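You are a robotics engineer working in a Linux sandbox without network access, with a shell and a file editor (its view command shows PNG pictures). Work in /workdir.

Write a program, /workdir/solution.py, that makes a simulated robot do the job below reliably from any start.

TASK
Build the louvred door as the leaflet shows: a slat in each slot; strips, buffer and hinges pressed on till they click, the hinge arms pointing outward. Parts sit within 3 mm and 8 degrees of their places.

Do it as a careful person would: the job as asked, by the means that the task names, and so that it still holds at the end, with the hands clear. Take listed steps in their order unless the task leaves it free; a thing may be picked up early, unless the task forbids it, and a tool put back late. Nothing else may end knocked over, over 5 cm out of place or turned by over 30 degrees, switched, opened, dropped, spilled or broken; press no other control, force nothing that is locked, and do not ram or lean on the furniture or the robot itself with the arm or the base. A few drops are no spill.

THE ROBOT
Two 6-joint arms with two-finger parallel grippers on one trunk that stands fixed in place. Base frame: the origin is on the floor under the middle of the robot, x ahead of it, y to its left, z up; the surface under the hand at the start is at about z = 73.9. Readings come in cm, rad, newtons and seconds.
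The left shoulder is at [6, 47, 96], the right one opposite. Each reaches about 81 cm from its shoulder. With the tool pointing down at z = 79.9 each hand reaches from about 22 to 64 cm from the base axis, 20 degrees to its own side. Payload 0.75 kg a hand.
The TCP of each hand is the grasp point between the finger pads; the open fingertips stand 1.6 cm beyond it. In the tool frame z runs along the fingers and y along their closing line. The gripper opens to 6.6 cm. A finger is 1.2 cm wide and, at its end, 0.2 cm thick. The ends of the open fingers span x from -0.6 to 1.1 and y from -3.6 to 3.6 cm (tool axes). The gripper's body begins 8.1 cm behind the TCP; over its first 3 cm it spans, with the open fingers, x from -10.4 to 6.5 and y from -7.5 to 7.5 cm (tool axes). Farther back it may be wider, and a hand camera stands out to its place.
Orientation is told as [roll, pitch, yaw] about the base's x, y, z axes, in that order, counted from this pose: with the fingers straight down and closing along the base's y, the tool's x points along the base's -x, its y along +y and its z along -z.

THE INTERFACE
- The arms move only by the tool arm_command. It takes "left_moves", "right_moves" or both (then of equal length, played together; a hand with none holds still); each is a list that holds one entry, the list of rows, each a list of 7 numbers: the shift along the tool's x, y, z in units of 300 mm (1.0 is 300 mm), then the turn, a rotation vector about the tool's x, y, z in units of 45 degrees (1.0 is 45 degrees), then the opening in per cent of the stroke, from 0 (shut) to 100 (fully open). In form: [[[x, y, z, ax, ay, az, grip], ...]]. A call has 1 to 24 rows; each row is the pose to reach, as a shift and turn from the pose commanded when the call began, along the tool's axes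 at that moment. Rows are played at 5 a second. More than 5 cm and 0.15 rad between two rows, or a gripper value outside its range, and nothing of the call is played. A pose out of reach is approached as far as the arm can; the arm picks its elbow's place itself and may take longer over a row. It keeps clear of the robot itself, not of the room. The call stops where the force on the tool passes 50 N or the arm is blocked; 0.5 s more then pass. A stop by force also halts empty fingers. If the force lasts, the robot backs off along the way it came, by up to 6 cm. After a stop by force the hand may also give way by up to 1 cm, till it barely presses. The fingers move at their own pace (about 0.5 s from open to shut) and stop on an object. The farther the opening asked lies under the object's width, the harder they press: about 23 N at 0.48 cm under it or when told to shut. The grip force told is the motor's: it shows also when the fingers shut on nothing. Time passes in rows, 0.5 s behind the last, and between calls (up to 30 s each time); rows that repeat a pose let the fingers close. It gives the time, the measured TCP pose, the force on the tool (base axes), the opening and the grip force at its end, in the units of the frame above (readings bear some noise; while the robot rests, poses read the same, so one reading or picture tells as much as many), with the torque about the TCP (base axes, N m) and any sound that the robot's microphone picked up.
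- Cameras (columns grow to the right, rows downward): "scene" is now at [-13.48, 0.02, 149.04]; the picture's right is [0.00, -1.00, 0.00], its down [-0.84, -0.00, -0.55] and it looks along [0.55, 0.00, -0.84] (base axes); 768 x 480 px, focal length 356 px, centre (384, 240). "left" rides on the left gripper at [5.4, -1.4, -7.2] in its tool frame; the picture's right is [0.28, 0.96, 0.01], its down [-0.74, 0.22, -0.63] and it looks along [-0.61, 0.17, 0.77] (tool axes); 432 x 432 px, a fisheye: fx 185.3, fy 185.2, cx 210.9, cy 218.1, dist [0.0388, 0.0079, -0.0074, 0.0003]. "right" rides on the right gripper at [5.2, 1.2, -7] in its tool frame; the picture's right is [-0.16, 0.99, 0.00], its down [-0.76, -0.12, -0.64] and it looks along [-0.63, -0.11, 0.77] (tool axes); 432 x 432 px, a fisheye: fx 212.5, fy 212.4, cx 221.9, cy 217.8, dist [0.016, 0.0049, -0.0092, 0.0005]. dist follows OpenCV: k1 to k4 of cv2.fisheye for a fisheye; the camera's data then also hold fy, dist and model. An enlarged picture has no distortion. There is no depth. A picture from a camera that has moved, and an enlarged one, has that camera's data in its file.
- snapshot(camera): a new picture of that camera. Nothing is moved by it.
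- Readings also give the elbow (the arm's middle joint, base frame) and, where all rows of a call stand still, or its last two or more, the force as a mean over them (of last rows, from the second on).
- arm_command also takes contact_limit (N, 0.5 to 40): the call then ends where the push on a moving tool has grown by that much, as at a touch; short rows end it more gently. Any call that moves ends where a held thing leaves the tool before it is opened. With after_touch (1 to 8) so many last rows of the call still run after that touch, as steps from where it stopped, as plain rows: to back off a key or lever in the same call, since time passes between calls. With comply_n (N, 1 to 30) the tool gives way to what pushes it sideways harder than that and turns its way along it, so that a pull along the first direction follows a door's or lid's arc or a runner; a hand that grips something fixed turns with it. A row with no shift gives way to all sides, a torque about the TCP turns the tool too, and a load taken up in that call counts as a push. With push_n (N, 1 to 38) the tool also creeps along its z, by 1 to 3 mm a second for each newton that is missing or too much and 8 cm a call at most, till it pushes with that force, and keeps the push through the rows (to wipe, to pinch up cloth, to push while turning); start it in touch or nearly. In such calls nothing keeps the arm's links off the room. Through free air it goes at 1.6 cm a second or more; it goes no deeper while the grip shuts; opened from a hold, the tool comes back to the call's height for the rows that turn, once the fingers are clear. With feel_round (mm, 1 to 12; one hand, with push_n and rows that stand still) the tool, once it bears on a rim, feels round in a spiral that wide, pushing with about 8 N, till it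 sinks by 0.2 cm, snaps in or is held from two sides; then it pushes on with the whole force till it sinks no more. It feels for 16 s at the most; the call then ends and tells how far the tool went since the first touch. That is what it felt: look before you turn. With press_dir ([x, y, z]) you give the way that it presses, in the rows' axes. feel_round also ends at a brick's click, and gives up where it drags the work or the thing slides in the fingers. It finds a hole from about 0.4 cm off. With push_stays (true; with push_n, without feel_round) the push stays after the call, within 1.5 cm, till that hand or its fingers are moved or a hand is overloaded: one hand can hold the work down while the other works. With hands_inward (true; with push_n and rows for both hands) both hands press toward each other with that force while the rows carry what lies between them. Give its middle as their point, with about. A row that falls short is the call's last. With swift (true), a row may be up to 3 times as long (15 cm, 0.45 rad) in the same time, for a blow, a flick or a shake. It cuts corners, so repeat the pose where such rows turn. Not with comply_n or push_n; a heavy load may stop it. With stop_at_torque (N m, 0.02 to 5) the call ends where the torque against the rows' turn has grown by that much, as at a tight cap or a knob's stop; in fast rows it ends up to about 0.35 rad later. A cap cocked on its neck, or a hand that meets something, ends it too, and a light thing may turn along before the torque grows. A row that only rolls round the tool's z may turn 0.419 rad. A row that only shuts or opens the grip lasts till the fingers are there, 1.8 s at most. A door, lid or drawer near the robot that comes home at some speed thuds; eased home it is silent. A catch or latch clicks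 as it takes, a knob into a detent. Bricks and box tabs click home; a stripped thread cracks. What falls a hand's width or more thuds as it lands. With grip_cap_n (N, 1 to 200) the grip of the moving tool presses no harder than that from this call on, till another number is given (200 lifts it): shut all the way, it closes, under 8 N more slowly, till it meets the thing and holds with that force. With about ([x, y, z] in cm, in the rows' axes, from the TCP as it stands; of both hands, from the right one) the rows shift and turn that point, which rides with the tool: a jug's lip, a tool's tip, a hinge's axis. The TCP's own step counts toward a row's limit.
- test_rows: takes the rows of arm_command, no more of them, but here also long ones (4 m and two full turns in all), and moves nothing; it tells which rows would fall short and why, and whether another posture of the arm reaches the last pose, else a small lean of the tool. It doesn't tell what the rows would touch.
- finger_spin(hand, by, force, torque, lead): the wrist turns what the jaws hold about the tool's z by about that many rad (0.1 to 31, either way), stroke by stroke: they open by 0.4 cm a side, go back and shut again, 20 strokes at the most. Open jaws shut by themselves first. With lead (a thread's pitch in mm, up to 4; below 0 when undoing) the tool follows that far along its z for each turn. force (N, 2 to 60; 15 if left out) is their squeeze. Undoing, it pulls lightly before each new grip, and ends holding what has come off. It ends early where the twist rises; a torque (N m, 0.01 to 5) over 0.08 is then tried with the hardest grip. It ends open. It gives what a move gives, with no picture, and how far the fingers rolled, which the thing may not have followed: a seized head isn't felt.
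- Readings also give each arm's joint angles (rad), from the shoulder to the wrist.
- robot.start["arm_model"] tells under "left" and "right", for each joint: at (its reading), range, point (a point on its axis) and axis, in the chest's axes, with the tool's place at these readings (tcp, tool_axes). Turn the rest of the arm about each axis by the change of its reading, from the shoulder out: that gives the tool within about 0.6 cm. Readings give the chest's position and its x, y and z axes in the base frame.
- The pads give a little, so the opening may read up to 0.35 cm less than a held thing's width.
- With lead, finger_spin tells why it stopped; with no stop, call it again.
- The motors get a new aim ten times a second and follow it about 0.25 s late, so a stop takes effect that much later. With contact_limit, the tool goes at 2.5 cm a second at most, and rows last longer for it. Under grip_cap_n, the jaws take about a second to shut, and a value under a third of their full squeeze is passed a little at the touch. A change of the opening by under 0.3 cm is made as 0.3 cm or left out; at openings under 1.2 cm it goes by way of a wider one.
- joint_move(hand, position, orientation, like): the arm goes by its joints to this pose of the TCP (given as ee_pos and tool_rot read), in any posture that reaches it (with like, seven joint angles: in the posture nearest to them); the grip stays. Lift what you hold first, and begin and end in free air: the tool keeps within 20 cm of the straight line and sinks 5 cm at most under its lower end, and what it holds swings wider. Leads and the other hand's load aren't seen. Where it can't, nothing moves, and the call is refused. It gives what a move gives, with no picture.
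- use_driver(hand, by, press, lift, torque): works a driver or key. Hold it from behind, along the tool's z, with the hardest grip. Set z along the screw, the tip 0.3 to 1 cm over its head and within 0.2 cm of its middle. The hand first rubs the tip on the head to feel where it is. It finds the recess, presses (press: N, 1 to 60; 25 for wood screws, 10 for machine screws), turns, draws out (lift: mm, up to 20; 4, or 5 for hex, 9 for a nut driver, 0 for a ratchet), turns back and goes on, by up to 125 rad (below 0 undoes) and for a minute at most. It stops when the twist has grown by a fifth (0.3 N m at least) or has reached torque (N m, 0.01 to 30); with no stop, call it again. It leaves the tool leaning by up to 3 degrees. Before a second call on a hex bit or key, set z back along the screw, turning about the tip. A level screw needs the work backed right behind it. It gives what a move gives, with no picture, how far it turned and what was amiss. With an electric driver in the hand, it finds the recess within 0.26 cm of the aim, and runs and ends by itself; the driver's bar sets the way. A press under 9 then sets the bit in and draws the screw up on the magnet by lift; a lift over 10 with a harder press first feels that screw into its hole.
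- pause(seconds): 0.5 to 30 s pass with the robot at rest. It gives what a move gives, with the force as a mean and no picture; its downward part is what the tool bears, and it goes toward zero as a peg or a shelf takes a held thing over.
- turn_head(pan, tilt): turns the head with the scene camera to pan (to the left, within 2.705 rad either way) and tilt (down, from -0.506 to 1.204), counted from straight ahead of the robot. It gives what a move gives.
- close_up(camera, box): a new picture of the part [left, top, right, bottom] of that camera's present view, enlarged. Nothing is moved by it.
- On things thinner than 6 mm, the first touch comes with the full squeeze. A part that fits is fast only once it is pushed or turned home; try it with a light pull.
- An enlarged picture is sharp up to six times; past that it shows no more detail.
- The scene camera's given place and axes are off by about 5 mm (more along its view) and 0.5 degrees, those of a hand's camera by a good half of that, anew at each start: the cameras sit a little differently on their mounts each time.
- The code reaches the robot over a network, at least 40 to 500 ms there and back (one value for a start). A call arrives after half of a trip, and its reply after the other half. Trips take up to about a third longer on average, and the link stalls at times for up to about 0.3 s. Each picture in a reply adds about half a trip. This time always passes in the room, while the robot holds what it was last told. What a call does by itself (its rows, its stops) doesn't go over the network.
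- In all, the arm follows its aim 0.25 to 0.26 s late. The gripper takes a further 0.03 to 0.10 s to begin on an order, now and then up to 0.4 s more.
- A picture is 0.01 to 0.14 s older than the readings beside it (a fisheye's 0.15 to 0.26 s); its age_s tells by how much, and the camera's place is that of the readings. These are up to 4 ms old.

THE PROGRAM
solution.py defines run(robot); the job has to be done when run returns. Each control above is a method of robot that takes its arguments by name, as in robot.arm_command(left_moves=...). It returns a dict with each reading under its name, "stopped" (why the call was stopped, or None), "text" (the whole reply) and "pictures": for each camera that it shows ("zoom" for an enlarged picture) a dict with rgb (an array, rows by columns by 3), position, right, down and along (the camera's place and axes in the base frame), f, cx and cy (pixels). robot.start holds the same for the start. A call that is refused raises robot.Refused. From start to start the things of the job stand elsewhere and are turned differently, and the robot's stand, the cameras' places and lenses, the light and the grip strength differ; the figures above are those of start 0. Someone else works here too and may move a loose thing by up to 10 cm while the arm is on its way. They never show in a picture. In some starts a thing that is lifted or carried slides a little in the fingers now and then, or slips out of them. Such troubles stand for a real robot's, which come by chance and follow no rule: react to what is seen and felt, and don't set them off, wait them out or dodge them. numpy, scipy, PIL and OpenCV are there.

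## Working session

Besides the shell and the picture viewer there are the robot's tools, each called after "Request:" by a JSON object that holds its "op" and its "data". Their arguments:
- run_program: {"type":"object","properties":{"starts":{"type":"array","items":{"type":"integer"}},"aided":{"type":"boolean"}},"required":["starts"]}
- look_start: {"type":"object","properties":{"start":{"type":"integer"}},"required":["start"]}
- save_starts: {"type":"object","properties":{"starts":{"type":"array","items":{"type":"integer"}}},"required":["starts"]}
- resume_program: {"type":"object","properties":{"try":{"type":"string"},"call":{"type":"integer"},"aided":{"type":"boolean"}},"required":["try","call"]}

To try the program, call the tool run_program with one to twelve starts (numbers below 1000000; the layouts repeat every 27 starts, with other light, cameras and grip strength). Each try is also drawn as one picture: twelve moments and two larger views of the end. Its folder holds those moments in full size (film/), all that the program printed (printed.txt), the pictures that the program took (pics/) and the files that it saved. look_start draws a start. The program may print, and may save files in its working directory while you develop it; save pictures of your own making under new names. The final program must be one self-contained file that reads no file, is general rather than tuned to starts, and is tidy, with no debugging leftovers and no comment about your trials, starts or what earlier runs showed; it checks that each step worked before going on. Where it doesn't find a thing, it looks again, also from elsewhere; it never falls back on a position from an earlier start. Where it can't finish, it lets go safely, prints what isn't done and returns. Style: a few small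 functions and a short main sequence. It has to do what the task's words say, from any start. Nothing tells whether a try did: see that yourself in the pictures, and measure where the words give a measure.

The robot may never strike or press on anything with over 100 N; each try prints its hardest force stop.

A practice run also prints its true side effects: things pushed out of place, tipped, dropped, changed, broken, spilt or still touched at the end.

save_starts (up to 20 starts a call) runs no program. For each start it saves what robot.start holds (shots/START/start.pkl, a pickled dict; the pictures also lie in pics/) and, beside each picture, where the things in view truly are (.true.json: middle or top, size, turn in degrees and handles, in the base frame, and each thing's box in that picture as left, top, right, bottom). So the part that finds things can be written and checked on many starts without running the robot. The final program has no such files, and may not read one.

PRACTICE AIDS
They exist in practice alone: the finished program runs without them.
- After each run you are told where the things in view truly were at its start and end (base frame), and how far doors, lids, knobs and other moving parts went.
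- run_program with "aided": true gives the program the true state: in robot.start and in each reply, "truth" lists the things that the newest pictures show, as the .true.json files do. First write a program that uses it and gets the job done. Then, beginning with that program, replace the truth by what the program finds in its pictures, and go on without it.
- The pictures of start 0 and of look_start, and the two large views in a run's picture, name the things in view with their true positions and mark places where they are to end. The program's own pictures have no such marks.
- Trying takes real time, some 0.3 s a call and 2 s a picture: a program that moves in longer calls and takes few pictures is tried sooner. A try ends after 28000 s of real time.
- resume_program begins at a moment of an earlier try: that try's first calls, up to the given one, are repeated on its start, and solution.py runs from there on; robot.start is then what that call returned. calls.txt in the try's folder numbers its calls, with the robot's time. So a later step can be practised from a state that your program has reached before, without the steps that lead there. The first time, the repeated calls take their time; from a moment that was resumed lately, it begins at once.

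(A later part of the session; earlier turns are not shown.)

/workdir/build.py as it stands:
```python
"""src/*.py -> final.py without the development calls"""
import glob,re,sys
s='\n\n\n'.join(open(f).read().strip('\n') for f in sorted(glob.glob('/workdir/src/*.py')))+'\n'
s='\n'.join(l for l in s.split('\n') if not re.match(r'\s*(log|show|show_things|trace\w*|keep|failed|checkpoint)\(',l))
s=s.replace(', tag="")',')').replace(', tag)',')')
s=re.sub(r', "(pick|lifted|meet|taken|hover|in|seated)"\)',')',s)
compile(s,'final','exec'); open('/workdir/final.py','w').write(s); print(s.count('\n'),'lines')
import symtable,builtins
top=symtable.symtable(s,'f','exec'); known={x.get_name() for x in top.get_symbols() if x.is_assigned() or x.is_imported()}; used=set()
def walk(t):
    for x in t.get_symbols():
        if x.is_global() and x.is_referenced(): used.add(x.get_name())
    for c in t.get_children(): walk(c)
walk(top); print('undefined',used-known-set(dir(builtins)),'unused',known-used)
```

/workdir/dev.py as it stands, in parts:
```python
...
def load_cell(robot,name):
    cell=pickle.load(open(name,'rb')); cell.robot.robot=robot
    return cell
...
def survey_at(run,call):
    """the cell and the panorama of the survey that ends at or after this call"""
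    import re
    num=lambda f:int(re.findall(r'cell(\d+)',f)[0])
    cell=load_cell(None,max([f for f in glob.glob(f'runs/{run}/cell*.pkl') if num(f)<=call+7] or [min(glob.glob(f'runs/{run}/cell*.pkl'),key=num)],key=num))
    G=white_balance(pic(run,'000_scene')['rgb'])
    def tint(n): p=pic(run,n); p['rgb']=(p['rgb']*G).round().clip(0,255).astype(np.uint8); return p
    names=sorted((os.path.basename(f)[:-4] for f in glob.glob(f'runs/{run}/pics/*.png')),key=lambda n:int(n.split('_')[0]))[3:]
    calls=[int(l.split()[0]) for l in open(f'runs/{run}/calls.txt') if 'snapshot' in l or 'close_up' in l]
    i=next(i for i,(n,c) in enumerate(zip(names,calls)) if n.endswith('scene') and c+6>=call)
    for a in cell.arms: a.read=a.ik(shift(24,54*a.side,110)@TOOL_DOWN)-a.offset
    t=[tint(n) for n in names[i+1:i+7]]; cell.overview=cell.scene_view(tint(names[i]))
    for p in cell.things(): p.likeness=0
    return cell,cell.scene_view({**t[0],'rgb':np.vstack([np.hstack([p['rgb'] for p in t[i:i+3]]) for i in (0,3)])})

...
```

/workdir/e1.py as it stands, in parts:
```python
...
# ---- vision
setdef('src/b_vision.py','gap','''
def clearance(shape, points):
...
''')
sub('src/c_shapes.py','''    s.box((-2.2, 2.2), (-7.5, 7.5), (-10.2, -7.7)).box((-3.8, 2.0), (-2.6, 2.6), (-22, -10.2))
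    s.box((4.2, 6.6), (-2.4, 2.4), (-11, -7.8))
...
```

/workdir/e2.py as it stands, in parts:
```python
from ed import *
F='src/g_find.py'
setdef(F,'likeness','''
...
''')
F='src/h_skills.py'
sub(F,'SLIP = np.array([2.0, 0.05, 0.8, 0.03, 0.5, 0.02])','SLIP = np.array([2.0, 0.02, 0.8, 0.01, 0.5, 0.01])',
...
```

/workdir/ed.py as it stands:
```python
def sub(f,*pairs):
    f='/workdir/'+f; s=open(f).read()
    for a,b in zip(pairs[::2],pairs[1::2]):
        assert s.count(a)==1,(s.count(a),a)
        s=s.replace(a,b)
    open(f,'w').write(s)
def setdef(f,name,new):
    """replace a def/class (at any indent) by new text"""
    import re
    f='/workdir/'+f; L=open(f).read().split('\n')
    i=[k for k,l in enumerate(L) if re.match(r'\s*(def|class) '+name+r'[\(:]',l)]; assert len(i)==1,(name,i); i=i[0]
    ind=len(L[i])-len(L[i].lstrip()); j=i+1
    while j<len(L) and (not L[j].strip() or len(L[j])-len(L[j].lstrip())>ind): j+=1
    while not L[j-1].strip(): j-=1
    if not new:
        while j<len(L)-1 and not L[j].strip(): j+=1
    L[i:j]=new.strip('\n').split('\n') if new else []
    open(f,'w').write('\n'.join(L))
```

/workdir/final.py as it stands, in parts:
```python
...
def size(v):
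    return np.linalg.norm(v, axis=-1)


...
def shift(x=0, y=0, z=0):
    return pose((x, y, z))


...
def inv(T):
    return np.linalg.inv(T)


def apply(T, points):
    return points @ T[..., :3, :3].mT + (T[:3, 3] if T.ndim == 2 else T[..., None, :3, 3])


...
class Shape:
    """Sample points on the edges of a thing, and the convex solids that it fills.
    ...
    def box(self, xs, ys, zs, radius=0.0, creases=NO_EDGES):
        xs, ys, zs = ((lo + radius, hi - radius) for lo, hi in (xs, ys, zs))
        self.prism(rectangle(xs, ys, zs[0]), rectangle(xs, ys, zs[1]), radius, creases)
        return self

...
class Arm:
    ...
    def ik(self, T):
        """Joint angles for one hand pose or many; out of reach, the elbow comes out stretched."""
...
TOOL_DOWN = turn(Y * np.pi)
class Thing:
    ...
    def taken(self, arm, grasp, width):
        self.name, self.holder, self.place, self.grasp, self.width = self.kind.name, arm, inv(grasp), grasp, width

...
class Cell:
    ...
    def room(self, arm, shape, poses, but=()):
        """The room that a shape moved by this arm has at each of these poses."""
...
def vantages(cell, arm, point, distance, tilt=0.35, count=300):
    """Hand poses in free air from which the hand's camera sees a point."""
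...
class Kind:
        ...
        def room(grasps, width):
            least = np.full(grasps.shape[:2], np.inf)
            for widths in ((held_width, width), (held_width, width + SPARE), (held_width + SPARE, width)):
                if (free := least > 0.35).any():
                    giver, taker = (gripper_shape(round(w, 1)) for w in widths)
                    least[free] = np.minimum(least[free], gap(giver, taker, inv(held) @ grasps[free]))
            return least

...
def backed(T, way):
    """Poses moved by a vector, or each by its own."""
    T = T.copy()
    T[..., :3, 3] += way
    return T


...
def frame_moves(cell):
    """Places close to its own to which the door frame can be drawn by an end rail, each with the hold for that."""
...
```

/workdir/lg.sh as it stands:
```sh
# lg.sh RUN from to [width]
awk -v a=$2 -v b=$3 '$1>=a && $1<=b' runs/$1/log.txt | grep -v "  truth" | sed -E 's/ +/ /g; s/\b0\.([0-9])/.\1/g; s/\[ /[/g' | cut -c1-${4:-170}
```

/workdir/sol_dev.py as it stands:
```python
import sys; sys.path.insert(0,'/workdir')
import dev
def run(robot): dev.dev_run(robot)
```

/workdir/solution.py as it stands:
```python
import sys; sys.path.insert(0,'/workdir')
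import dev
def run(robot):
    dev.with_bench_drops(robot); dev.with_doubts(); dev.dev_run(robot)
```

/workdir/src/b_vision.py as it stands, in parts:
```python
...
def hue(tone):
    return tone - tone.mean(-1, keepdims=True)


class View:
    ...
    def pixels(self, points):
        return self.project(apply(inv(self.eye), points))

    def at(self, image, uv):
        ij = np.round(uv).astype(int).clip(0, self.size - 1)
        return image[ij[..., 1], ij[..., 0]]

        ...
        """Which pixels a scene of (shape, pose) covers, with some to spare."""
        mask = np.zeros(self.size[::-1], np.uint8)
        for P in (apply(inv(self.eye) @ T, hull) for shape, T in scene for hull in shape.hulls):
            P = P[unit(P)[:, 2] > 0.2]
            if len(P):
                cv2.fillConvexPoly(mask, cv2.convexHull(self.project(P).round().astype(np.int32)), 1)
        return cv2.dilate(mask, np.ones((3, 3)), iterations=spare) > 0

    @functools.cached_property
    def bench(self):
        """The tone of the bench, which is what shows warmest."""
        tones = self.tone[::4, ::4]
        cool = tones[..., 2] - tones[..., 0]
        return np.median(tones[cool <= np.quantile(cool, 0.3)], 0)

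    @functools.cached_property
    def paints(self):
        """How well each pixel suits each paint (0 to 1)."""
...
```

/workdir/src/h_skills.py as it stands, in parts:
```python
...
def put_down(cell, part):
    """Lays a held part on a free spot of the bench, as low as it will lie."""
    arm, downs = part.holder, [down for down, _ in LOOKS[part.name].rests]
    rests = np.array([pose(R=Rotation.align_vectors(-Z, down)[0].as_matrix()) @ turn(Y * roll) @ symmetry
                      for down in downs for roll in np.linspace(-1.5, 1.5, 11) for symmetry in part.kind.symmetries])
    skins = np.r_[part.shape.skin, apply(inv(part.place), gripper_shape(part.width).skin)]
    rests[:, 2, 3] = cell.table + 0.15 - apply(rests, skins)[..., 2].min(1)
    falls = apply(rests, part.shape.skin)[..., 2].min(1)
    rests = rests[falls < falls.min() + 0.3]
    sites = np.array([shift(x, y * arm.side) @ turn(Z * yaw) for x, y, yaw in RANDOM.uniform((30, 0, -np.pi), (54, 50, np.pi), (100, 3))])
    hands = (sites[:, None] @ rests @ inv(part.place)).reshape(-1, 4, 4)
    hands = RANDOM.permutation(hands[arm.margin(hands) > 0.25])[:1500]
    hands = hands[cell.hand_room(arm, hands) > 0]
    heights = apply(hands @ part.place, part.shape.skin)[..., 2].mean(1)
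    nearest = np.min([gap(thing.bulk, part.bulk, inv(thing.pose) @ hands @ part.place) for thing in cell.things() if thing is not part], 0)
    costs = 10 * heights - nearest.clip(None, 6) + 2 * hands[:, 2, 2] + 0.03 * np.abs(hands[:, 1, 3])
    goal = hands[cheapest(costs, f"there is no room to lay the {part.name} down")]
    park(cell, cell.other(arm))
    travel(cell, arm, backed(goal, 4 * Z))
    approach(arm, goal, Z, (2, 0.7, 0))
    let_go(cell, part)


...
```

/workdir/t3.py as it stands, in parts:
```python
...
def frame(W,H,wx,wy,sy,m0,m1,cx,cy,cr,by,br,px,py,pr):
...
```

View /workdir/v.png

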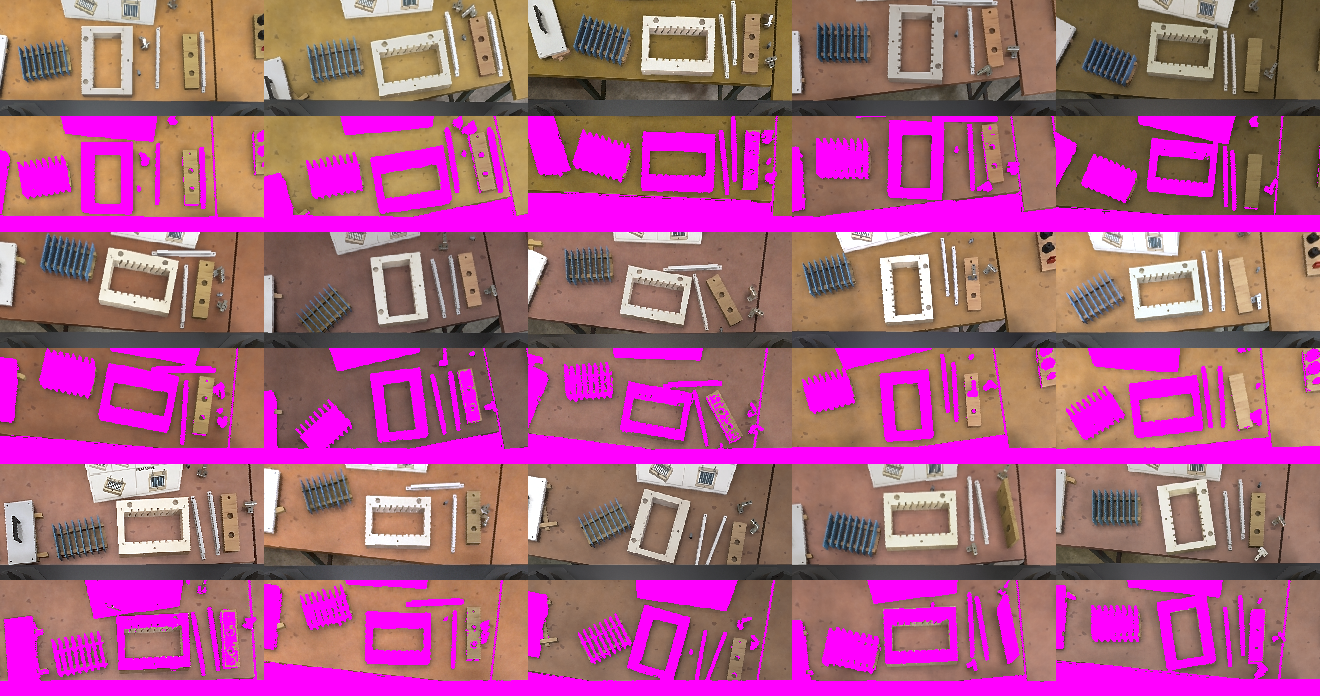

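```bash
cd /workdir && cat > e31.py <<'E'
from ed import *
sub('src/b_vision.py','''    @functools.cached_property
    def paints(self):''','''    def clutter(self, points):
        """How much of the picture around each of these points is not bare bench."""
        off = self.tone - self.bench
        unlike = (size(hue(off)) > 0.35 * size(hue(self.bench))) | (np.abs(off.mean(2)) > 0.35)
        return self.at(cv2.blur(unlike.astype(np.float32), (21, 21)), self.pixels(points))

    @functools.cached_property
    def paints(self):''')
sub('src/h_skills.py','''    heights = apply(hands @ part.place, part.shape.skin)[..., 2].mean(1)
''','''    points = apply(hands @ part.place, part.shape.skin)
''','''    costs = 10 * heights - nearest.clip(None, 6) + 2 * hands[:, 2, 2] + 0.03 * np.abs(hands[:, 1, 3])
''','''    costs = np.mean(10 * points[..., 2] + 15 * cell.overview.clutter(points), 1) - nearest.clip(None, 6)
    costs += 2 * hands[:, 2, 2] + 0.03 * np.abs(hands[:, 1, 3])
''')
E
python e31.py; cat > t81.py <<'E'
"""put_down offline: where would it lay each kind?"""
from dev import *
import dev
class Done(Exception): pass
def tv(cell,arm,goal): raise Done(goal)
dev.travel=tv; dev.park=lambda *a:None
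for d in sorted(glob.glob('runs/042*')):
    cell=load_cell(None,sorted(glob.glob(d+'/cell*.pkl'),key=lambda f:int(f.split('cell')[1][:-4]))[0]); out=[]
    for name in cell.kinds:
        for arm in cell.arms:
            p=next(p for p in cell.parts if p.kind.name==name); old=p.place; k=p.kind; j=np.argmin(k.costs); p.taken(arm,k.grasps[0,j],k.widths[j])
            try: put_down(cell,p)
            except Done as e: T=backed(e.args[0],-4*Z)@p.place; out.append('%s %s %s c%.2f'%(name,arm.name[0],T[:2,3].round(),cell.overview.clutter(apply(T,p.shape.skin)).mean()))
            except Failed as e: out.append(str(e))
            p.holder,p.place=None,old
    print(d,out)
E
python t81.py; cp sol_dev.py solution.py
```

```text
runs/042_start247 ['slat l [51. 41.] c0.00', 'slat r [44. -2.] c0.03', 'strip l [54. 43.] c0.00', 'strip r [ 52. -48.] c0.08', 'hinge l [51. 21.] c0.00', 'hinge r [ 51. -50.] c0.04', 'buffer l [45. 49.] c0.00', 'buffer r [36. -0.] c0.00']
runs/042_start254 ['slat l [53. 30.] c0.00', 'slat r [ 44. -49.] c0.04', 'strip l [51. 35.] c0.10', 'strip r [ 50. -50.] c0.00', 'hinge l [39.  5.] c0.01', 'hinge r [ 53. -49.] c0.04', 'buffer l [52. 25.] c0.00', 'buffer r [40. -4.] c0.00']
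runs/042_start261 ['slat l [33. 35.] c0.00', 'slat r [ 52. -34.] c0.01', 'strip l [35. 31.] c0.01', 'strip r [ 54. -31.] c0.04', 'hinge l [32. 40.] c0.00', 'hinge r [37. -8.] c0.00', 'buffer l [33. 34.] c0.00', 'buffer r [40. -8.] c0.00']
```

Request:
{"op": "run_program", "data": {"starts": [270,271,278,281,282,284,285,286,287,288], "aided": true}}

```text
start 270: the program ran to its end; ended at 1624 s after 1074 calls; force stops 0; side effects: none; picture: runs/043_start270/film.png
truly, at the start (base frame, cm): door frame middle [45.3, -2.9, 76.2], turned -101.0 degrees; louvre slat middle [59.4, 41.9, 76.4], turned 0.0 degrees; louvre slat middle [58.7, 38.8, 76.4], turned 0.0 degrees; louvre slat middle [58.0, 35.8, 76.4], turned 0.0 degrees; louvre slat middle [57.3, 32.8, 76.4], turned 0.0 degrees; louvre slat middle [56.6, 29.8, 76.4], turned 0.0 degrees; louvre slat middle [55.9, 26.7, 76.4], turned 0.0 degrees; louvre slat middle [55.3, 23.7, 76.4], turned 0.0 degrees; louvre slat middle [54.6, 20.7, 76.4], turned 0.0 degrees; cover strip middle [39.6, -25.6, 74.7], turned -4.0 degrees; cover strip middle [60.9, -25.3, 74.7], turned -90.0 degrees; door hinge middle [49.4, -42.7, 75.3], turned 124.0 degrees; door hinge middle [33.1, -43.4, 76.0], turned 67.0 degrees; door buffer middle [40.3, -42.6, 74.7], turned -177.0 degrees; hinge holder middle [42.4, -34.7, 74.8], turned -97.0 degrees; leaflet middle [76.7, -11.6, 87.2], turned -100.0 degrees
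truly, at the end (base frame, cm): door frame middle [45.7, -2.6, 76.2], turned -101.0 degrees; louvre slat middle [47.7, 8.0, 75.8], turned 79.0 degrees; louvre slat middle [47.1, 5.0, 75.8], turned 79.0 degrees; louvre slat middle [46.5, 2.0, 75.8], turned 79.0 degrees; louvre slat middle [46.0, -1.1, 75.8], turned 79.0 degrees; louvre slat middle [45.3, -4.1, 75.8], turned 79.0 degrees; louvre slat middle [44.7, -7.2, 75.8], turned 79.0 degrees; louvre slat middle [44.2, -10.2, 75.8], turned 79.0 degrees; louvre slat middle [43.5, -13.2, 75.8], turned 79.0 degrees; cover strip middle [37.8, -1.0, 78.3], turned -101.0 degrees; cover strip middle [53.6, -4.1, 78.3], turned -101.0 degrees; door hinge middle [55.7, -15.6, 78.4], turned -101.0 degrees; door hinge middle [59.9, 5.7, 78.4], turned -101.0 degrees; door buffer middle [35.2, -0.5, 77.8], turned -153.0 degrees; corner post middle [37.6, 80.3, 82.2], turned -96.0 degrees; plinth clip middle [40.4, -73.9, 76.1], turned -95.0 degrees
804 F hinge is not where it should be
The door is built.
real 1470 cpu 187

start 271: the program ran to its end; ended at 1447 s after 947 calls; force stops 0; side effects: none; picture: runs/043_start271/film.png
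truly, at the start (base frame, cm): door frame middle [39.7, 12.3, 76.3], turned 0.0 degrees; louvre slat middle [37.9, 53.1, 76.5], turned 100.0 degrees; louvre slat middle [38.4, 50.1, 76.5], turned 100.0 degrees; louvre slat middle [38.9, 47.2, 76.5], turned 100.0 degrees; louvre slat middle [39.4, 44.3, 76.5], turned 100.0 degrees; louvre slat middle [39.9, 41.4, 76.5], turned 100.0 degrees; louvre slat middle [40.5, 38.5, 76.5], turned 100.0 degrees; louvre slat middle [41.0, 35.6, 76.5], turned 100.0 degrees; louvre slat middle [41.5, 32.6, 76.5], turned 100.0 degrees; cover strip middle [43.2, -12.4, 74.9], turned 0.0 degrees; cover strip middle [41.3, -34.8, 74.9], turned -178.0 degrees; door hinge middle [70.3, -20.5, 76.2], turned -125.0 degrees; door hinge middle [50.1, -5.0, 75.5], turned -57.0 degrees; door buffer middle [35.7, -3.1, 74.9], turned 112.0 degrees; hinge holder middle [40.9, -28.7, 75.0], turned -87.0 degrees; slat rack middle [39.7, 42.8, 75.1], turned -80.0 degrees
truly, at the end (base frame, cm): door frame middle [37.5, 12.6, 76.3], turned 1.0 degrees; louvre slat middle [27.2, 12.6, 75.9], turned 1.0 degrees; louvre slat middle [30.2, 12.5, 75.9], turned 1.0 degrees; louvre slat middle [33.1, 12.5, 75.9], turned 1.0 degrees; louvre slat middle [36.1, 12.6, 75.9], turned 1.0 degrees; louvre slat middle [39.1, 12.6, 75.9], turned 1.0 degrees; louvre slat middle [42.0, 12.6, 75.9], turned 1.0 degrees; louvre slat middle [45.0, 12.7, 75.9], turned 1.0 degrees; louvre slat middle [47.9, 12.7, 75.9], turned 1.0 degrees; cover strip middle [37.6, 4.9, 78.3], turned 1.0 degrees; cover strip middle [37.5, 20.3, 78.3], turned -180.0 degrees; door hinge middle [47.8, 24.5, 78.4], turned 1.0 degrees; door hinge middle [27.1, 24.3, 78.4], turned 1.0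 degrees; door buffer middle [37.6, 2.5, 77.9], turned -65.0 degrees; slat rack middle [39.7, 42.7, 75.1], turned -80.0 degrees; cupboard top middle [38.1, 70.5, 77.5], turned 171.0 degrees
The door is built.
real 1276 cpu 170

start 278: the program ran to its end; ended at 1824 s after 1117 calls; force stops 0; side effects: none; picture: runs/043_start278/film.png
truly, at the start (base frame, cm): door frame middle [41.6, -1.0, 76.3], turned -91.0 degrees; louvre slat middle [54.0, 43.2, 76.5], turned -164.0 degrees; louvre slat middle [54.8, 40.4, 76.5], turned -164.0 degrees; louvre slat middle [55.5, 37.7, 76.5], turned -164.0 degrees; louvre slat middle [56.2, 35.0, 76.5], turned -164.0 degrees; louvre slat middle [57.0, 32.3, 76.5], turned -164.0 degrees; louvre slat middle [56.3, 29.2, 76.5], turned -165.0 degrees; louvre slat middle [58.5, 26.9, 76.5], turned -164.0 degrees; louvre slat middle [59.2, 24.2, 76.5], turned -164.0 degrees; cover strip middle [60.2, -19.3, 75.0], turned -87.0 degrees; cover strip middle [42.0, -28.6, 75.0], turned 178.0 degrees; door hinge middle [47.4, -42.7, 76.1], turned 36.0 degrees; door hinge middle [42.7, -42.9, 75.6], turned -85.0 degrees; door buffer middle [52.2, -24.5, 75.0], turned -154.0 degrees; hinge holder middle [44.3, -37.9, 75.0], turned -90.0 degrees; slat rack middle [56.6, 33.7, 75.2], turned -75.0 degrees
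truly, at the end (base frame, cm): door frame middle [41.8, -0.8, 76.3], turned -91.0 degrees; louvre slat middle [42.0, 9.0, 75.9], turned 89.0 degrees; louvre slat middle [41.9, 6.2, 75.9], turned 89.0 degrees; louvre slat middle [41.9, 3.3, 75.9], turned 89.0 degrees; louvre slat middle [41.8, 0.5, 75.9], turned 89.0 degrees; louvre slat middle [41.7, -2.3, 75.9], turned 89.0 degrees; louvre slat middle [41.7, -5.1, 75.9], turned 89.0 degrees; louvre slat middle [41.7, -7.9, 75.9], turned 89.0 degrees; louvre slat middle [41.6, -10.7, 75.9], turned 89.0 degrees; cover strip middle [34.5, -0.7, 78.2], turned -91.0 degrees; cover strip middle [49.1, -1.0, 78.2], turned 89.0 degrees; door hinge middle [52.7, -10.9, 78.3], turned -91.0 degrees; door hinge middle [53.2, 8.7, 78.3], turned -91.0 degrees; door buffer middle [32.2, -0.6, 77.7], turned -175.0 degrees; plinth clip middle [39.7, -73.7, 76.3], turned -97.0 degrees; hinge holder middle [44.3, -37.9, 75.0], turned -90.0 degrees
766 F strip is not where it should be
The door is built.
real 1582 cpu 193

start 281: the program ran to its end; ended at 1921 s after 1072 calls; force stops 0; side effects: none; picture: runs/043_start281/film.png
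truly, at the start (base frame, cm): door frame middle [40.0, 1.6, 75.6], turned -93.0 degrees; louvre slat middle [43.0, 47.3, 75.8], turned 67.0 degrees; louvre slat middle [41.9, 44.6, 75.8], turned 67.0 degrees; louvre slat middle [40.7, 41.8, 75.8], turned 67.0 degrees; louvre slat middle [39.5, 39.0, 75.8], turned 67.0 degrees; louvre slat middle [38.4, 36.3, 75.8], turned 67.0 degrees; louvre slat middle [37.2, 33.5, 75.8], turned 67.0 degrees; louvre slat middle [36.0, 30.7, 75.8], turned 67.0 degrees; louvre slat middle [34.9, 28.0, 75.8], turned 67.0 degrees; cover strip middle [44.7, -19.3, 74.2], turned 2.0 degrees; cover strip middle [51.7, -24.4, 74.2], turned -176.0 degrees; door hinge middle [37.4, -38.5, 75.4], turned -63.0 degrees; door hinge middle [63.3, -35.1, 75.4], turned -147.0 degrees; door buffer middle [24.8, -22.1, 74.2], turned -125.0 degrees; slat rack middle [38.9, 37.6, 74.4], turned -113.0 degrees; hinge holder middle [39.7, -32.8, 74.2], turned -90.0 degrees
truly, at the end (base frame, cm): door frame middle [40.1, 1.9, 75.6], turned -94.0 degrees; louvre slat middle [40.7, 12.4, 75.2], turned -94.0 degrees; louvre slat middle [40.5, 9.4, 75.2], turned 86.0 degrees; louvre slat middle [40.4, 6.4, 75.2], turned 86.0 degrees; louvre slat middle [40.2, 3.4, 75.2], turned 86.0 degrees; louvre slat middle [40.0, 0.4, 75.2], turned 86.0 degrees; louvre slat middle [39.7, -2.6, 75.2], turned 86.0 degrees; louvre slat middle [39.6, -5.6, 75.2], turned 86.0 degrees; louvre slat middle [39.4, -8.6, 75.2], turned 86.0 degrees; cover strip middle [32.3, 2.4, 77.6], turned 87.0 degrees; cover strip middle [47.9, 1.4, 77.6], turned -94.0 degrees; door hinge middle [52.7, 11.7, 77.7], turned -93.0 degrees; door hinge middle [51.3, -9.3, 77.7], turned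 -93.0 degrees; door buffer middle [29.8, 2.6, 77.1], turned -73.0 degrees; slat rack middle [39.0, 37.7, 74.4], turned -113.0 degrees; cupboard top middle [41.0, 70.6, 76.6], turned 173.0 degrees
759 F strip is not where it should be
The door is built.
real 1628 cpu 180

start 282: the program ran to its end; ended at 1420 s after 950 calls; force stops 0; side effects: none; picture: runs/043_start282/film.png
truly, at the start (base frame, cm): door frame middle [48.0, 3.8, 76.6], turned 178.0 degrees; louvre slat middle [48.6, 50.4, 76.8], turned 97.0 degrees; louvre slat middle [48.6, 47.2, 76.8], turned 97.0 degrees; louvre slat middle [48.5, 44.0, 76.8], turned 97.0 degrees; louvre slat middle [48.5, 40.8, 76.8], turned 97.0 degrees; louvre slat middle [48.4, 37.7, 76.8], turned 97.0 degrees; louvre slat middle [48.4, 34.5, 76.8], turned 97.0 degrees; louvre slat middle [48.4, 31.3, 76.8], turned 97.0 degrees; louvre slat middle [48.3, 28.1, 76.8], turned 97.0 degrees; cover strip middle [70.3, -20.2, 75.1], turned 89.0 degrees; cover strip middle [51.0, -23.4, 75.1], turned 3.0 degrees; door hinge middle [34.9, -29.7, 75.8], turned 5.0 degrees; door hinge middle [44.8, -42.6, 76.5], turned -1.0 degrees; door buffer middle [54.4, -16.0, 75.1], turned -109.0 degrees; hinge holder middle [52.0, -33.7, 75.2], turned -83.0 degrees
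truly, at the end (base frame, cm): door frame middle [47.9, 3.9, 76.6], turned 179.0 degrees; louvre slat middle [59.0, 3.6, 76.2], turned 179.0 degrees; louvre slat middle [55.8, 3.6, 76.2], turned 179.0 degrees; louvre slat middle [52.6, 3.7, 76.2], turned 179.0 degrees; louvre slat middle [49.5, 3.9, 76.2], turned 179.0 degrees; louvre slat middle [46.3, 4.0, 76.2], turned 179.0 degrees; louvre slat middle [43.1, 4.1, 76.2], turned 179.0 degrees; louvre slat middle [39.9, 4.0, 76.2], turned 179.0 degrees; louvre slat middle [36.8, 4.2, 76.2], turned 179.0 degrees; cover strip middle [47.7, -4.4, 78.7], turned -2.0 degrees; cover strip middle [48.1, 12.2, 78.7], turned 178.0 degrees; door hinge middle [58.6, -9.0, 78.9], turned 176.0 degrees; door hinge middle [36.5, -8.5, 78.9], turned 179.0 degrees; door buffer middle [48.2, 14.8, 78.3], turned -37.0 degrees; cupboard top middle [39.2, 67.5, 77.5], turned -177.0 degrees; board rest middle [40.0, 64.2, 75.0], turned -84.0 degrees
222 F left arm stopped: stopped in row 8 (left
509 F right arm stopped: stopped in row 6 (rig
The door is built.
real 1248 cpu 178

start 284: the program ran to its end; ended at 1473 s after 986 calls; force stops 0; side effects: none; picture: runs/043_start284/film.png
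truly, at the start (base frame, cm): door frame middle [40.7, 7.0, 77.1], turned 174.0 degrees; louvre slat middle [49.4, 44.6, 77.3], turned 85.0 degrees; louvre slat middle [49.2, 41.4, 77.3], turned 85.0 degrees; louvre slat middle [48.9, 38.3, 77.3], turned 85.0 degrees; louvre slat middle [48.6, 35.1, 77.3], turned 85.0 degrees; louvre slat middle [48.3, 31.9, 77.3], turned 85.0 degrees; louvre slat middle [48.0, 28.8, 77.3], turned 85.0 degrees; louvre slat middle [47.7, 25.6, 77.3], turned 85.0 degrees; louvre slat middle [47.5, 22.5, 77.3], turned 85.0 degrees; cover strip middle [62.1, -9.8, 75.6], turned 85.0 degrees; cover strip middle [41.1, -18.7, 75.6], turned -18.0 degrees; door hinge middle [60.1, -32.8, 76.9], turned -94.0 degrees; door hinge middle [63.7, -42.0, 76.9], turned -54.0 degrees; door buffer middle [28.4, -24.2, 75.6], turned -56.0 degrees; hinge holder middle [40.8, -33.9, 75.6], turned 84.0 degrees; slat rack middle [48.4, 33.5, 75.8], turned -95.0 degrees
truly, at the end (base frame, cm): door frame middle [44.1, 6.8, 77.1], turned 170.0 degrees; louvre slat middle [55.0, 4.9, 76.6], turned 170.0 degrees; louvre slat middle [51.9, 5.6, 76.6], turned 170.0 degrees; louvre slat middle [48.7, 6.1, 76.6], turned 170.0 degrees; louvre slat middle [45.6, 6.6, 76.6], turned 170.0 degrees; louvre slat middle [42.5, 7.2, 76.6], turned 170.0 degrees; louvre slat middle [39.4, 7.7, 76.6], turned 170.0 degrees; louvre slat middle [36.2, 8.1, 76.6], turned 170.0 degrees; louvre slat middle [33.1, 8.8, 76.6], turned 170.0 degrees; cover strip middle [45.5, 15.0, 79.2], turned 170.0 degrees; cover strip middle [42.7, -1.3, 79.2], turned -10.0 degrees; door hinge middle [52.9, -7.5, 79.3], turned 171.0 degrees; door hinge middle [31.0, -3.7, 79.3], turned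 170.0 degrees; door buffer middle [46.0, 17.6, 78.7], turned -95.0 degrees; plinth clip middle [40.8, -70.8, 76.9], turned -96.0 degrees; hinge holder middle [40.8, -33.9, 75.6], turned 84.0 degrees
785 F frame is not where it should be
The door is built.
real 1383 cpu 172

start 285: the program ran to its end; ended at 1885 s after 1002 calls; force stops 0; side effects: none; picture: runs/043_start285/film.png
truly, at the start (base frame, cm): door frame middle [43.6, 1.0, 75.2], turned -172.0 degrees; louvre slat middle [48.1, 45.5, 75.4], turned 0.0 degrees; louvre slat middle [48.1, 42.6, 75.4], turned 0.0 degrees; louvre slat middle [48.1, 39.7, 75.4], turned 0.0 degrees; louvre slat middle [48.1, 36.8, 75.4], turned 0.0 degrees; louvre slat middle [48.1, 33.9, 75.4], turned 0.0 degrees; louvre slat middle [48.1, 31.0, 75.4], turned 0.0 degrees; louvre slat middle [48.1, 28.1, 75.4], turned 0.0 degrees; louvre slat middle [48.2, 25.2, 75.4], turned 0.0 degrees; cover strip middle [43.2, -19.3, 73.8], turned 5.0 degrees; cover strip middle [48.7, -26.2, 73.8], turned 3.0 degrees; door hinge middle [25.8, -35.1, 74.3], turned 47.0 degrees; door hinge middle [41.1, -44.1, 75.0], turned 121.0 degrees; door buffer middle [60.5, -35.0, 73.8], turned -119.0 degrees; slat rack middle [48.1, 35.3, 74.0], turned -90.0 degrees; hinge holder middle [42.9, -33.6, 73.9], turned -93.0 degrees
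truly, at the end (base frame, cm): door frame middle [43.0, -2.0, 75.2], turned -159.0 degrees; louvre slat middle [52.4, 1.5, 74.8], turned -159.0 degrees; louvre slat middle [49.7, 0.5, 74.8], turned -159.0 degrees; louvre slat middle [47.0, -0.5, 74.8], turned -159.0 degrees; louvre slat middle [44.3, -1.5, 74.8], turned -159.0 degrees; louvre slat middle [41.6, -2.5, 74.8], turned -159.0 degrees; louvre slat middle [38.9, -3.6, 74.8], turned -159.0 degrees; louvre slat middle [36.2, -4.6, 74.8], turned -159.0 degrees; louvre slat middle [33.5, -5.6, 74.8], turned -159.0 degrees; cover strip middle [40.3, 5.0, 77.1], turned 21.0 degrees; cover strip middle [45.7, -9.1, 77.1], turned 21.0 degrees; door hinge middle [37.6, -16.4, 77.3], turned -159.0 degrees; door hinge middle [56.6, -9.2, 77.3], turned -159.0 degrees; door buffer middle [39.5, 7.2, 76.7], turned -175.0 degrees; plinth clip middle [41.2, -71.5, 75.2], turned -96.0 degrees
699 F right arm stopped: stopped in row 1 (rig
The door is built.
real 1647 cpu 236

start 286: the program ran to its end; ended at 1874 s after 1063 calls; force stops 0; side effects: none; picture: runs/043_start286/film.png
truly, at the start (base frame, cm): door frame middle [41.1, 10.6, 75.8], turned -84.0 degrees; louvre slat middle [32.6, 53.8, 76.0], turned 96.0 degrees; louvre slat middle [34.1, 51.3, 76.0], turned 96.0 degrees; louvre slat middle [35.7, 48.7, 76.0], turned 96.0 degrees; louvre slat middle [37.2, 46.2, 76.0], turned 96.0 degrees; louvre slat middle [38.7, 43.6, 76.0], turned 96.0 degrees; louvre slat middle [40.2, 41.1, 76.0], turned 96.0 degrees; louvre slat middle [41.7, 38.5, 76.0], turned 96.0 degrees; louvre slat middle [43.3, 36.0, 76.0], turned 96.0 degrees; cover strip middle [47.1, -9.4, 74.5],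 turned 7.0 degrees; cover strip middle [47.3, -16.7, 74.5], turned 3.0 degrees; door hinge middle [69.5, -27.9, 75.7], turned 129.0 degrees; door hinge middle [36.8, -34.1, 75.1], turned 109.0 degrees; door buffer middle [52.3, -34.6, 74.4], turned 62.0 degrees; slat rack middle [37.9, 44.9, 74.6], turned -59.0 degrees; leaflet middle [70.9, 25.0, 86.8], turned -94.0 degrees
truly, at the end (base frame, cm): door frame middle [41.0, 10.8, 75.8], turned -82.0 degrees; louvre slat middle [39.6, 21.0, 75.5], turned -82.0 degrees; louvre slat middle [40.0, 18.1, 75.5], turned -82.0 degrees; louvre slat middle [40.4, 15.1, 75.5], turned -82.0 degrees; louvre slat middle [40.7, 12.2, 75.5], turned 98.0 degrees; louvre slat middle [41.2, 9.2, 75.5], turned 98.0 degrees; louvre slat middle [41.6, 6.3, 75.5], turned 98.0 degrees; louvre slat middle [42.0, 3.4, 75.5], turned 98.0 degrees; louvre slat middle [42.4, 0.4, 75.5], turned 98.0 degrees; cover strip middle [33.3, 9.7, 77.8], turned 98.0 degrees; cover strip middle [48.6, 11.8, 77.8], turned 98.0 degrees; door hinge middle [51.3, 22.6, 78.0], turned -82.0 degrees; door hinge middle [54.1, 2.0, 78.0], turned -82.0 degrees; door buffer middle [30.9, 9.4, 77.4], turned -31.0 degrees; slat rack middle [38.0, 44.8, 74.6], turned -59.0 degrees; cupboard top middle [36.7, 75.6, 76.9], turned -174.0 degrees
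816 F hinge is not between the right fingers
The door is built.
real 1642 cpu 199

start 287: the program ran to its end; ended at 1803 s after 1084 calls; force stops 0; side effects: none; picture: runs/043_start287/film.png
truly, at the start (base frame, cm): door frame middle [44.2, 2.8, 75.5], turned -96.0 degrees; louvre slat middle [42.3, 47.5, 75.7], turned 157.0 degrees; louvre slat middle [41.5, 44.6, 75.7], turned 157.0 degrees; louvre slat middle [40.4, 42.0, 75.7], turned 157.0 degrees; louvre slat middle [39.3, 39.3, 75.7], turned 157.0 degrees; louvre slat middle [38.1, 36.7, 75.7], turned 157.0 degrees; louvre slat middle [37.0, 34.0, 75.7], turned 157.0 degrees; louvre slat middle [35.8, 31.3, 75.7], turned 157.0 degrees; louvre slat middle [34.7, 28.7, 75.7], turned 157.0 degrees; cover strip middle [41.1, -18.5, 74.2], turned 1.0 degrees; cover strip middle [39.5, -22.4, 74.2], turned -178.0 degrees; door hinge middle [35.5, -40.5, 75.4], turned -120.0 degrees; door hinge middle [66.5, -31.3, 75.4], turned 41.0 degrees; door buffer middle [57.8, -13.6, 74.3], turned -167.0 degrees; hinge holder middle [38.4, -31.9, 74.2], turned -95.0 degrees; slat rack middle [38.7, 38.0, 74.4], turned -113.0 degrees
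truly, at the end (base frame, cm): door frame middle [41.2, 3.5, 75.5], turned -115.0 degrees; louvre slat middle [45.4, 12.7, 75.2], turned 65.0 degrees; louvre slat middle [44.1, 10.1, 75.2], turned 65.0 degrees; louvre slat middle [42.9, 7.5, 75.2], turned 65.0 degrees; louvre slat middle [41.7, 4.9, 75.2], turned 65.0 degrees; louvre slat middle [40.5, 2.2, 75.2], turned 65.0 degrees; louvre slat middle [39.4, -0.5, 75.2], turned 65.0 degrees; louvre slat middle [38.0, -3.0, 75.2], turned 65.0 degrees; louvre slat middle [36.8, -5.7, 75.2], turned 65.0 degrees; cover strip middle [34.3, 6.7, 77.5], turned 65.0 degrees; cover strip middle [48.0, 0.4, 77.5], turned -115.0 degrees; door hinge middle [47.4, -10.5, 77.6], turned -115.0 degrees; door hinge middle [55.9, 7.9, 77.6], turned -115.0 degrees; door buffer middle [32.1, 7.7, 77.0], turned -65.0 degrees; plinth clip middle [39.4, -68.6, 75.7], turned -95.0 degrees; slat rack middle [38.7, 37.9, 74.4], turned -113.0 degrees
The door is built.
real 1587 cpu 204

start 288: the program ran to its end; ended at 1564 s after 1121 calls; force stops 0; side effects: none; picture: runs/043_start288/film.png
truly, at the start (base frame, cm): door frame middle [39.5, -8.0, 75.3], turned -19.0 degrees; louvre slat middle [52.3, 31.9, 75.5], turned 68.0 degrees; louvre slat middle [51.1, 29.1, 75.5], turned 68.0 degrees; louvre slat middle [50.0, 26.2, 75.5], turned 68.0 degrees; louvre slat middle [48.9, 23.4, 75.5], turned 68.0 degrees; louvre slat middle [47.7, 20.5, 75.5], turned 68.0 degrees; louvre slat middle [46.6, 17.7, 75.5], turned 68.0 degrees; louvre slat middle [45.4, 14.8, 75.5], turned 68.0 degrees; louvre slat middle [44.3, 12.0, 75.5], turned 68.0 degrees; cover strip middle [31.5, -34.2, 73.9], turned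 -10.0 degrees; cover strip middle [35.1, -41.1, 73.9], turned -9.0 degrees; door hinge middle [55.7, -50.6, 74.4], turned 5.0 degrees; door hinge middle [26.8, -25.8, 74.4], turned -85.0 degrees; door buffer middle [38.5, -57.6, 73.9], turned -171.0 degrees; slat rack middle [48.3, 22.0, 74.1], turned -112.0 degrees; hinge holder middle [31.2, -47.3, 73.9], turned -100.0 degrees
truly, at the end (base frame, cm): door frame middle [39.6, -10.4, 75.3], turned -31.0 degrees; louvre slat middle [30.4, -5.0, 74.9], turned 149.0 degrees; louvre slat middle [33.0, -6.5, 74.9], turned 149.0 degrees; louvre slat middle [35.7, -8.0, 74.9], turned 149.0 degrees; louvre slat middle [38.3, -9.6, 74.9], turned 149.0 degrees; louvre slat middle [40.9, -11.2, 74.9], turned 149.0 degrees; louvre slat middle [43.6, -12.7, 74.9], turned 149.0 degrees; louvre slat middle [46.2, -14.3, 74.9], turned 149.0 degrees; louvre slat middle [48.8, -15.9, 74.9], turned 149.0 degrees; cover strip middle [35.5, -17.2, 77.4], turned 149.0 degrees; cover strip middle [43.7, -3.5, 77.4], turned 149.0 degrees; door hinge middle [55.1, -5.4, 77.5], turned -31.0 degrees; door hinge middle [36.6, 5.6, 77.5], turned -31.0 degrees; door buffer middle [34.2, -19.4, 76.9], turned -83.0 degrees; corner post middle [40.9, 69.4, 81.1], turned -105.0 degrees; hinge holder middle [31.2, -47.3, 73.9], turned -100.0 degrees
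The door is built.
real 1431 cpu 167
```

```bash
cd /workdir; cp -r src bak/src_043; ls runs/043_start270 | grep -v "jpg\|pkl"; for a in 270:804 278:766 281:759 282:222 282:509 284:785 285:699 286:816; do s=${a%:*}; c=${a#*:}; echo "== $a"; sh lg.sh 043_start$s $((c-16)) $c 210 | tail -5; done
```

```text
calls.txt
film
film.png
log.txt
pics
printed.txt
solution.py
== 270:804
 797 find hinge 1 ['*72', '72', '72', '72'] [51.1 -41.9 75.5]
 797 pick right w1.6 at [0. 2.7 2.3] z[0. 0. -1.] x[-0. -1. -0.] 8.01 0 [0. 0. 0.]
 804 look pick [.14] 27/189 24/194 w15 like .32 [.57 .02 .05 0. 0. 0. ]
 804 FAILED the hinge is not where it should be
== 278:766
 751 ===== strip 9
 761 find strip 1 ['*85', '85', '85', '85'] [42.2 -28.6 73.9]
 761 pick right w1.4 at [0. 0. 1.1] z[0. -.5 -.9] x[-0. -.9 .5] 2.48 0 [0. 0. 0.]
 766 look pick [.56] 151/302 151/237 w10 like .56 [-.33 .11 .17 -0. -0. 0. ]
 766 FAILED the strip is not where it should be
== 281:759
 752 find strip 1 ['*86', '86', '86', '86'] [51.4 -24.3 73.5]
 752 pick right w1.5 at [0. 0. 1.2] z[0. .7 -.7] x[-0. -.7 -.7] 3.02 0 [0. 0. 0.]
 759 look pick [.38] 94/172 64/245 w27 like .29 [-.09 .41 -.02 -.01 .03 0. ]
 759 FAILED the strip is not where it should be
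== 282:222
 216 look pick [.92] 88/101 115/118 w86 like .93 [-.06 -.05 .08 -.01 -0. -0. ]
 220 err 0 [.011 .029 -.014 -.006 .001 -.001] 1.71
 221 closed .53 .6
 222 TEXT ['stopped in row 8 (left hand): the held thing left the tool; the commanded pose is now the measured one'] []
 222 FAILED the left arm stopped: stopped in row 8 (left hand): the held thing left the tool; the commanded pose is now the measured one
== 282:509
 503 look pick [.82] 100/111 195/249 w78 like .67 [-.11 .04 .14 -.01 0. -0. ]
 507 err 0 [.016 .011 -.049 .001 .003 -.003] 2.03
 508 closed 1.38 1.5
 509 TEXT ['stopped in row 6 (right hand): the held thing left the tool; the commanded pose is now the measured one'] []
 509 FAILED the right arm stopped: stopped in row 6 (right hand): the held thing left the tool; the commanded pose is now the measured one
== 284:785
 778 rel .9 [.232 -.073 .94 0. .003 .008] [5.6 14.1 1.5]
 779 rel .5 [.231 -.073 .94 0. .004 .006] [-1.3 -2.4 3.4]
 780 rel .1 [.2 -.158 .913 -.004 .005 .006] [-.3 .9 7.6]
 785 look in [.24, .7] 118/160 96/148 87/120 w65 | 155/283 75/157 39/99 w42 like .65 [-.03 -.04 .09 -0. -0. .01] [.17 .56 .06 0. 0. -.03]
 785 FAILED the frame is not where it should be
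== 285:699
 693 err 0 [-.028 -.03 .027 .002 -.003 -.009] 2.51
 694 closed 1.45 1.5
 698 look lifted [.1, .16] 13/81 13/86 w20 like .51 [.01 -.01 -.04 0. -.01 0. ]
 699 TEXT ['stopped in row 1 (right hand): the held thing left the tool; the commanded pose is now the measured one'] []
 699 FAILED the right arm stopped: stopped in row 1 (right hand): the held thing left the tool; the commanded pose is now the measured one
== 286:816
 806 pick right w1.5 at [0. 0. 2.2] z[0. .5 -.9] x[-0. .9 .5] 14.47 0 [0. 0. 0.]
 811 look pick [.74] 121/162 96/131 w73 like .95 [.03 .01 -.03 -.02 -.01 -0. ]
 815 err 0 [.082 -.16 .021 -.004 .005 .002] 2.12
 816 closed .0 1.5
 816 FAILED the hinge is not between the right fingers
```

```bash
cd /workdir && python build.py && cp final.py solution.py && cp final.py bak/final_044.py && python -c "import solution" && head -40 solution.py && grep -n "log(\|show(\|keep(\|trace\|failed(\|checkpoint\|open(\|pickle\|truth" solution.py; awk 'length>140' solution.py | wc -l
```

```text
1980 lines
undefined set() unused {'run'}
"""Builds the louvred door: slats, cover strips, hinges, buffer, in the leaflet's order.

Lengths are in cm, poses are 4x4 matrices in the base frame. Things are found by fitting
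edge models to the pictures, and every grasp and insertion is aimed by such a fit.
"""
import collections
import contextlib
import functools
import itertools
import re

import cv2
import numpy as np
from scipy import ndimage
from scipy.linalg import block_diag
from scipy.spatial import ConvexHull
from scipy.spatial.transform import Rotation

X, Y, Z = np.eye(3)
DEG = np.pi / 180
RANDOM = np.random.default_rng(0)


class Failed(Exception):
    """A step did not work."""


class Short(Failed):
    """The robot has kept an arm from a pose."""


class Lost(Exception):
    """There is no way to go on."""


# ---------------------------------------------------------------- poses

def unit(v):
    return v / (np.linalg.norm(v, axis=-1, keepdims=True) + 1e-12)

222:        self.tone = cv2.GaussianBlur(np.log(self.rgb.astype(np.float32) + 40), (0, 0), 0.8)
3
```

```bash
cd /workdir && cmp final.py solution.py && echo same; ls runs | tail -3; awk 'length>140 {print FILENAME": "FNR": "$0}' solution.py
```

```text
same
043_start286
043_start287
043_start288
solution.py: 528: RACK_BAY = Shape(1).box((-1.7, 1.7), (-6, 6), (-2.4, -1.7)).box((-1.7, 1.7), (-6, -4.6), (-2.4, -0.4)).box((-1.7, 1.7), (4.6, 6), (-2.4, -0.4))
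solution.py: 1462:         arm, hands = max(((arm, vantages(cell, arm, point, k * (11 + reach / 2), 0.35 * k)) for arm in cell.arms), key=lambda pair: len(pair[1]))
solution.py: 1586:         return min(cell.room(cell.arms[0], thing.bulk, backed(place @ inv(frame.pose) @ thing.pose, 0.6 * Z)[None], door)[0] for thing in door)
```

```bash
cd /workdir && cat > e32.py <<'E'
from ed import *
sub('src/c_shapes.py','RACK_BAY = Shape(1).box((-1.7, 1.7), (-6, 6), (-2.4, -1.7)).box((-1.7, 1.7), (-6, -4.6), (-2.4, -0.4)).box((-1.7, 1.7), (4.6, 6), (-2.4, -0.4))',
'''RACK_BAY = (Shape(1).box((-1.7, 1.7), (-6, 6), (-2.4, -1.7))
            .box((-1.7, 1.7), (-6, -4.6), (-2.4, -0.4)).box((-1.7, 1.7), (4.6, 6), (-2.4, -0.4)))''')
sub('src/g_find.py','''        arm, hands = max(((arm, vantages(cell, arm, point, k * (11 + reach / 2), 0.35 * k)) for arm in cell.arms), key=lambda pair: len(pair[1]))
''','''        choices = [(arm, vantages(cell, arm, point, k * (11 + reach / 2), 0.35 * k)) for arm in cell.arms]
        arm, hands = max(choices, key=lambda pair: len(pair[1]))
''')
sub('src/h_skills.py','''        return min(cell.room(cell.arms[0], thing.bulk, backed(place @ inv(frame.pose) @ thing.pose, 0.6 * Z)[None], door)[0] for thing in door)
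''','''        moved = backed(place @ inv(frame.pose), 0.6 * Z)[None]
        return min(cell.room(cell.arms[0], thing.bulk, moved @ thing.pose, door)[0] for thing in door)
''')
E
python e32.py && python build.py && cp final.py solution.py && cp final.py bak/final_044.py && cat > t82.py <<'E'
from dev import *
cell=load_cell(None,sorted(glob.glob('runs/043_start287/cell*.pkl'),key=lambda f:int(f.split('cell')[1][:-4]))[-1])
for a in cell.arms: a.read=a.ik(shift(24,54*a.side,110)@TOOL_DOWN)
print(len(frame_moves(cell)))
E
python t82.py
```

```text
1983 lines
undefined set() unused {'run'}
   0 pick left w2.9 at [-14.5   0.   -0.5] z[ 0.  0. -1.] x[-0. -1. -0.] 0.52 0 [0. 0. 0.]
   0 pick right w2.9 at [14.5  0.  -0.5] z[ 0.   0.3 -1. ] x[-0.  -1.  -0.3] 0.9 0 [0. 0. 0.]
10
```

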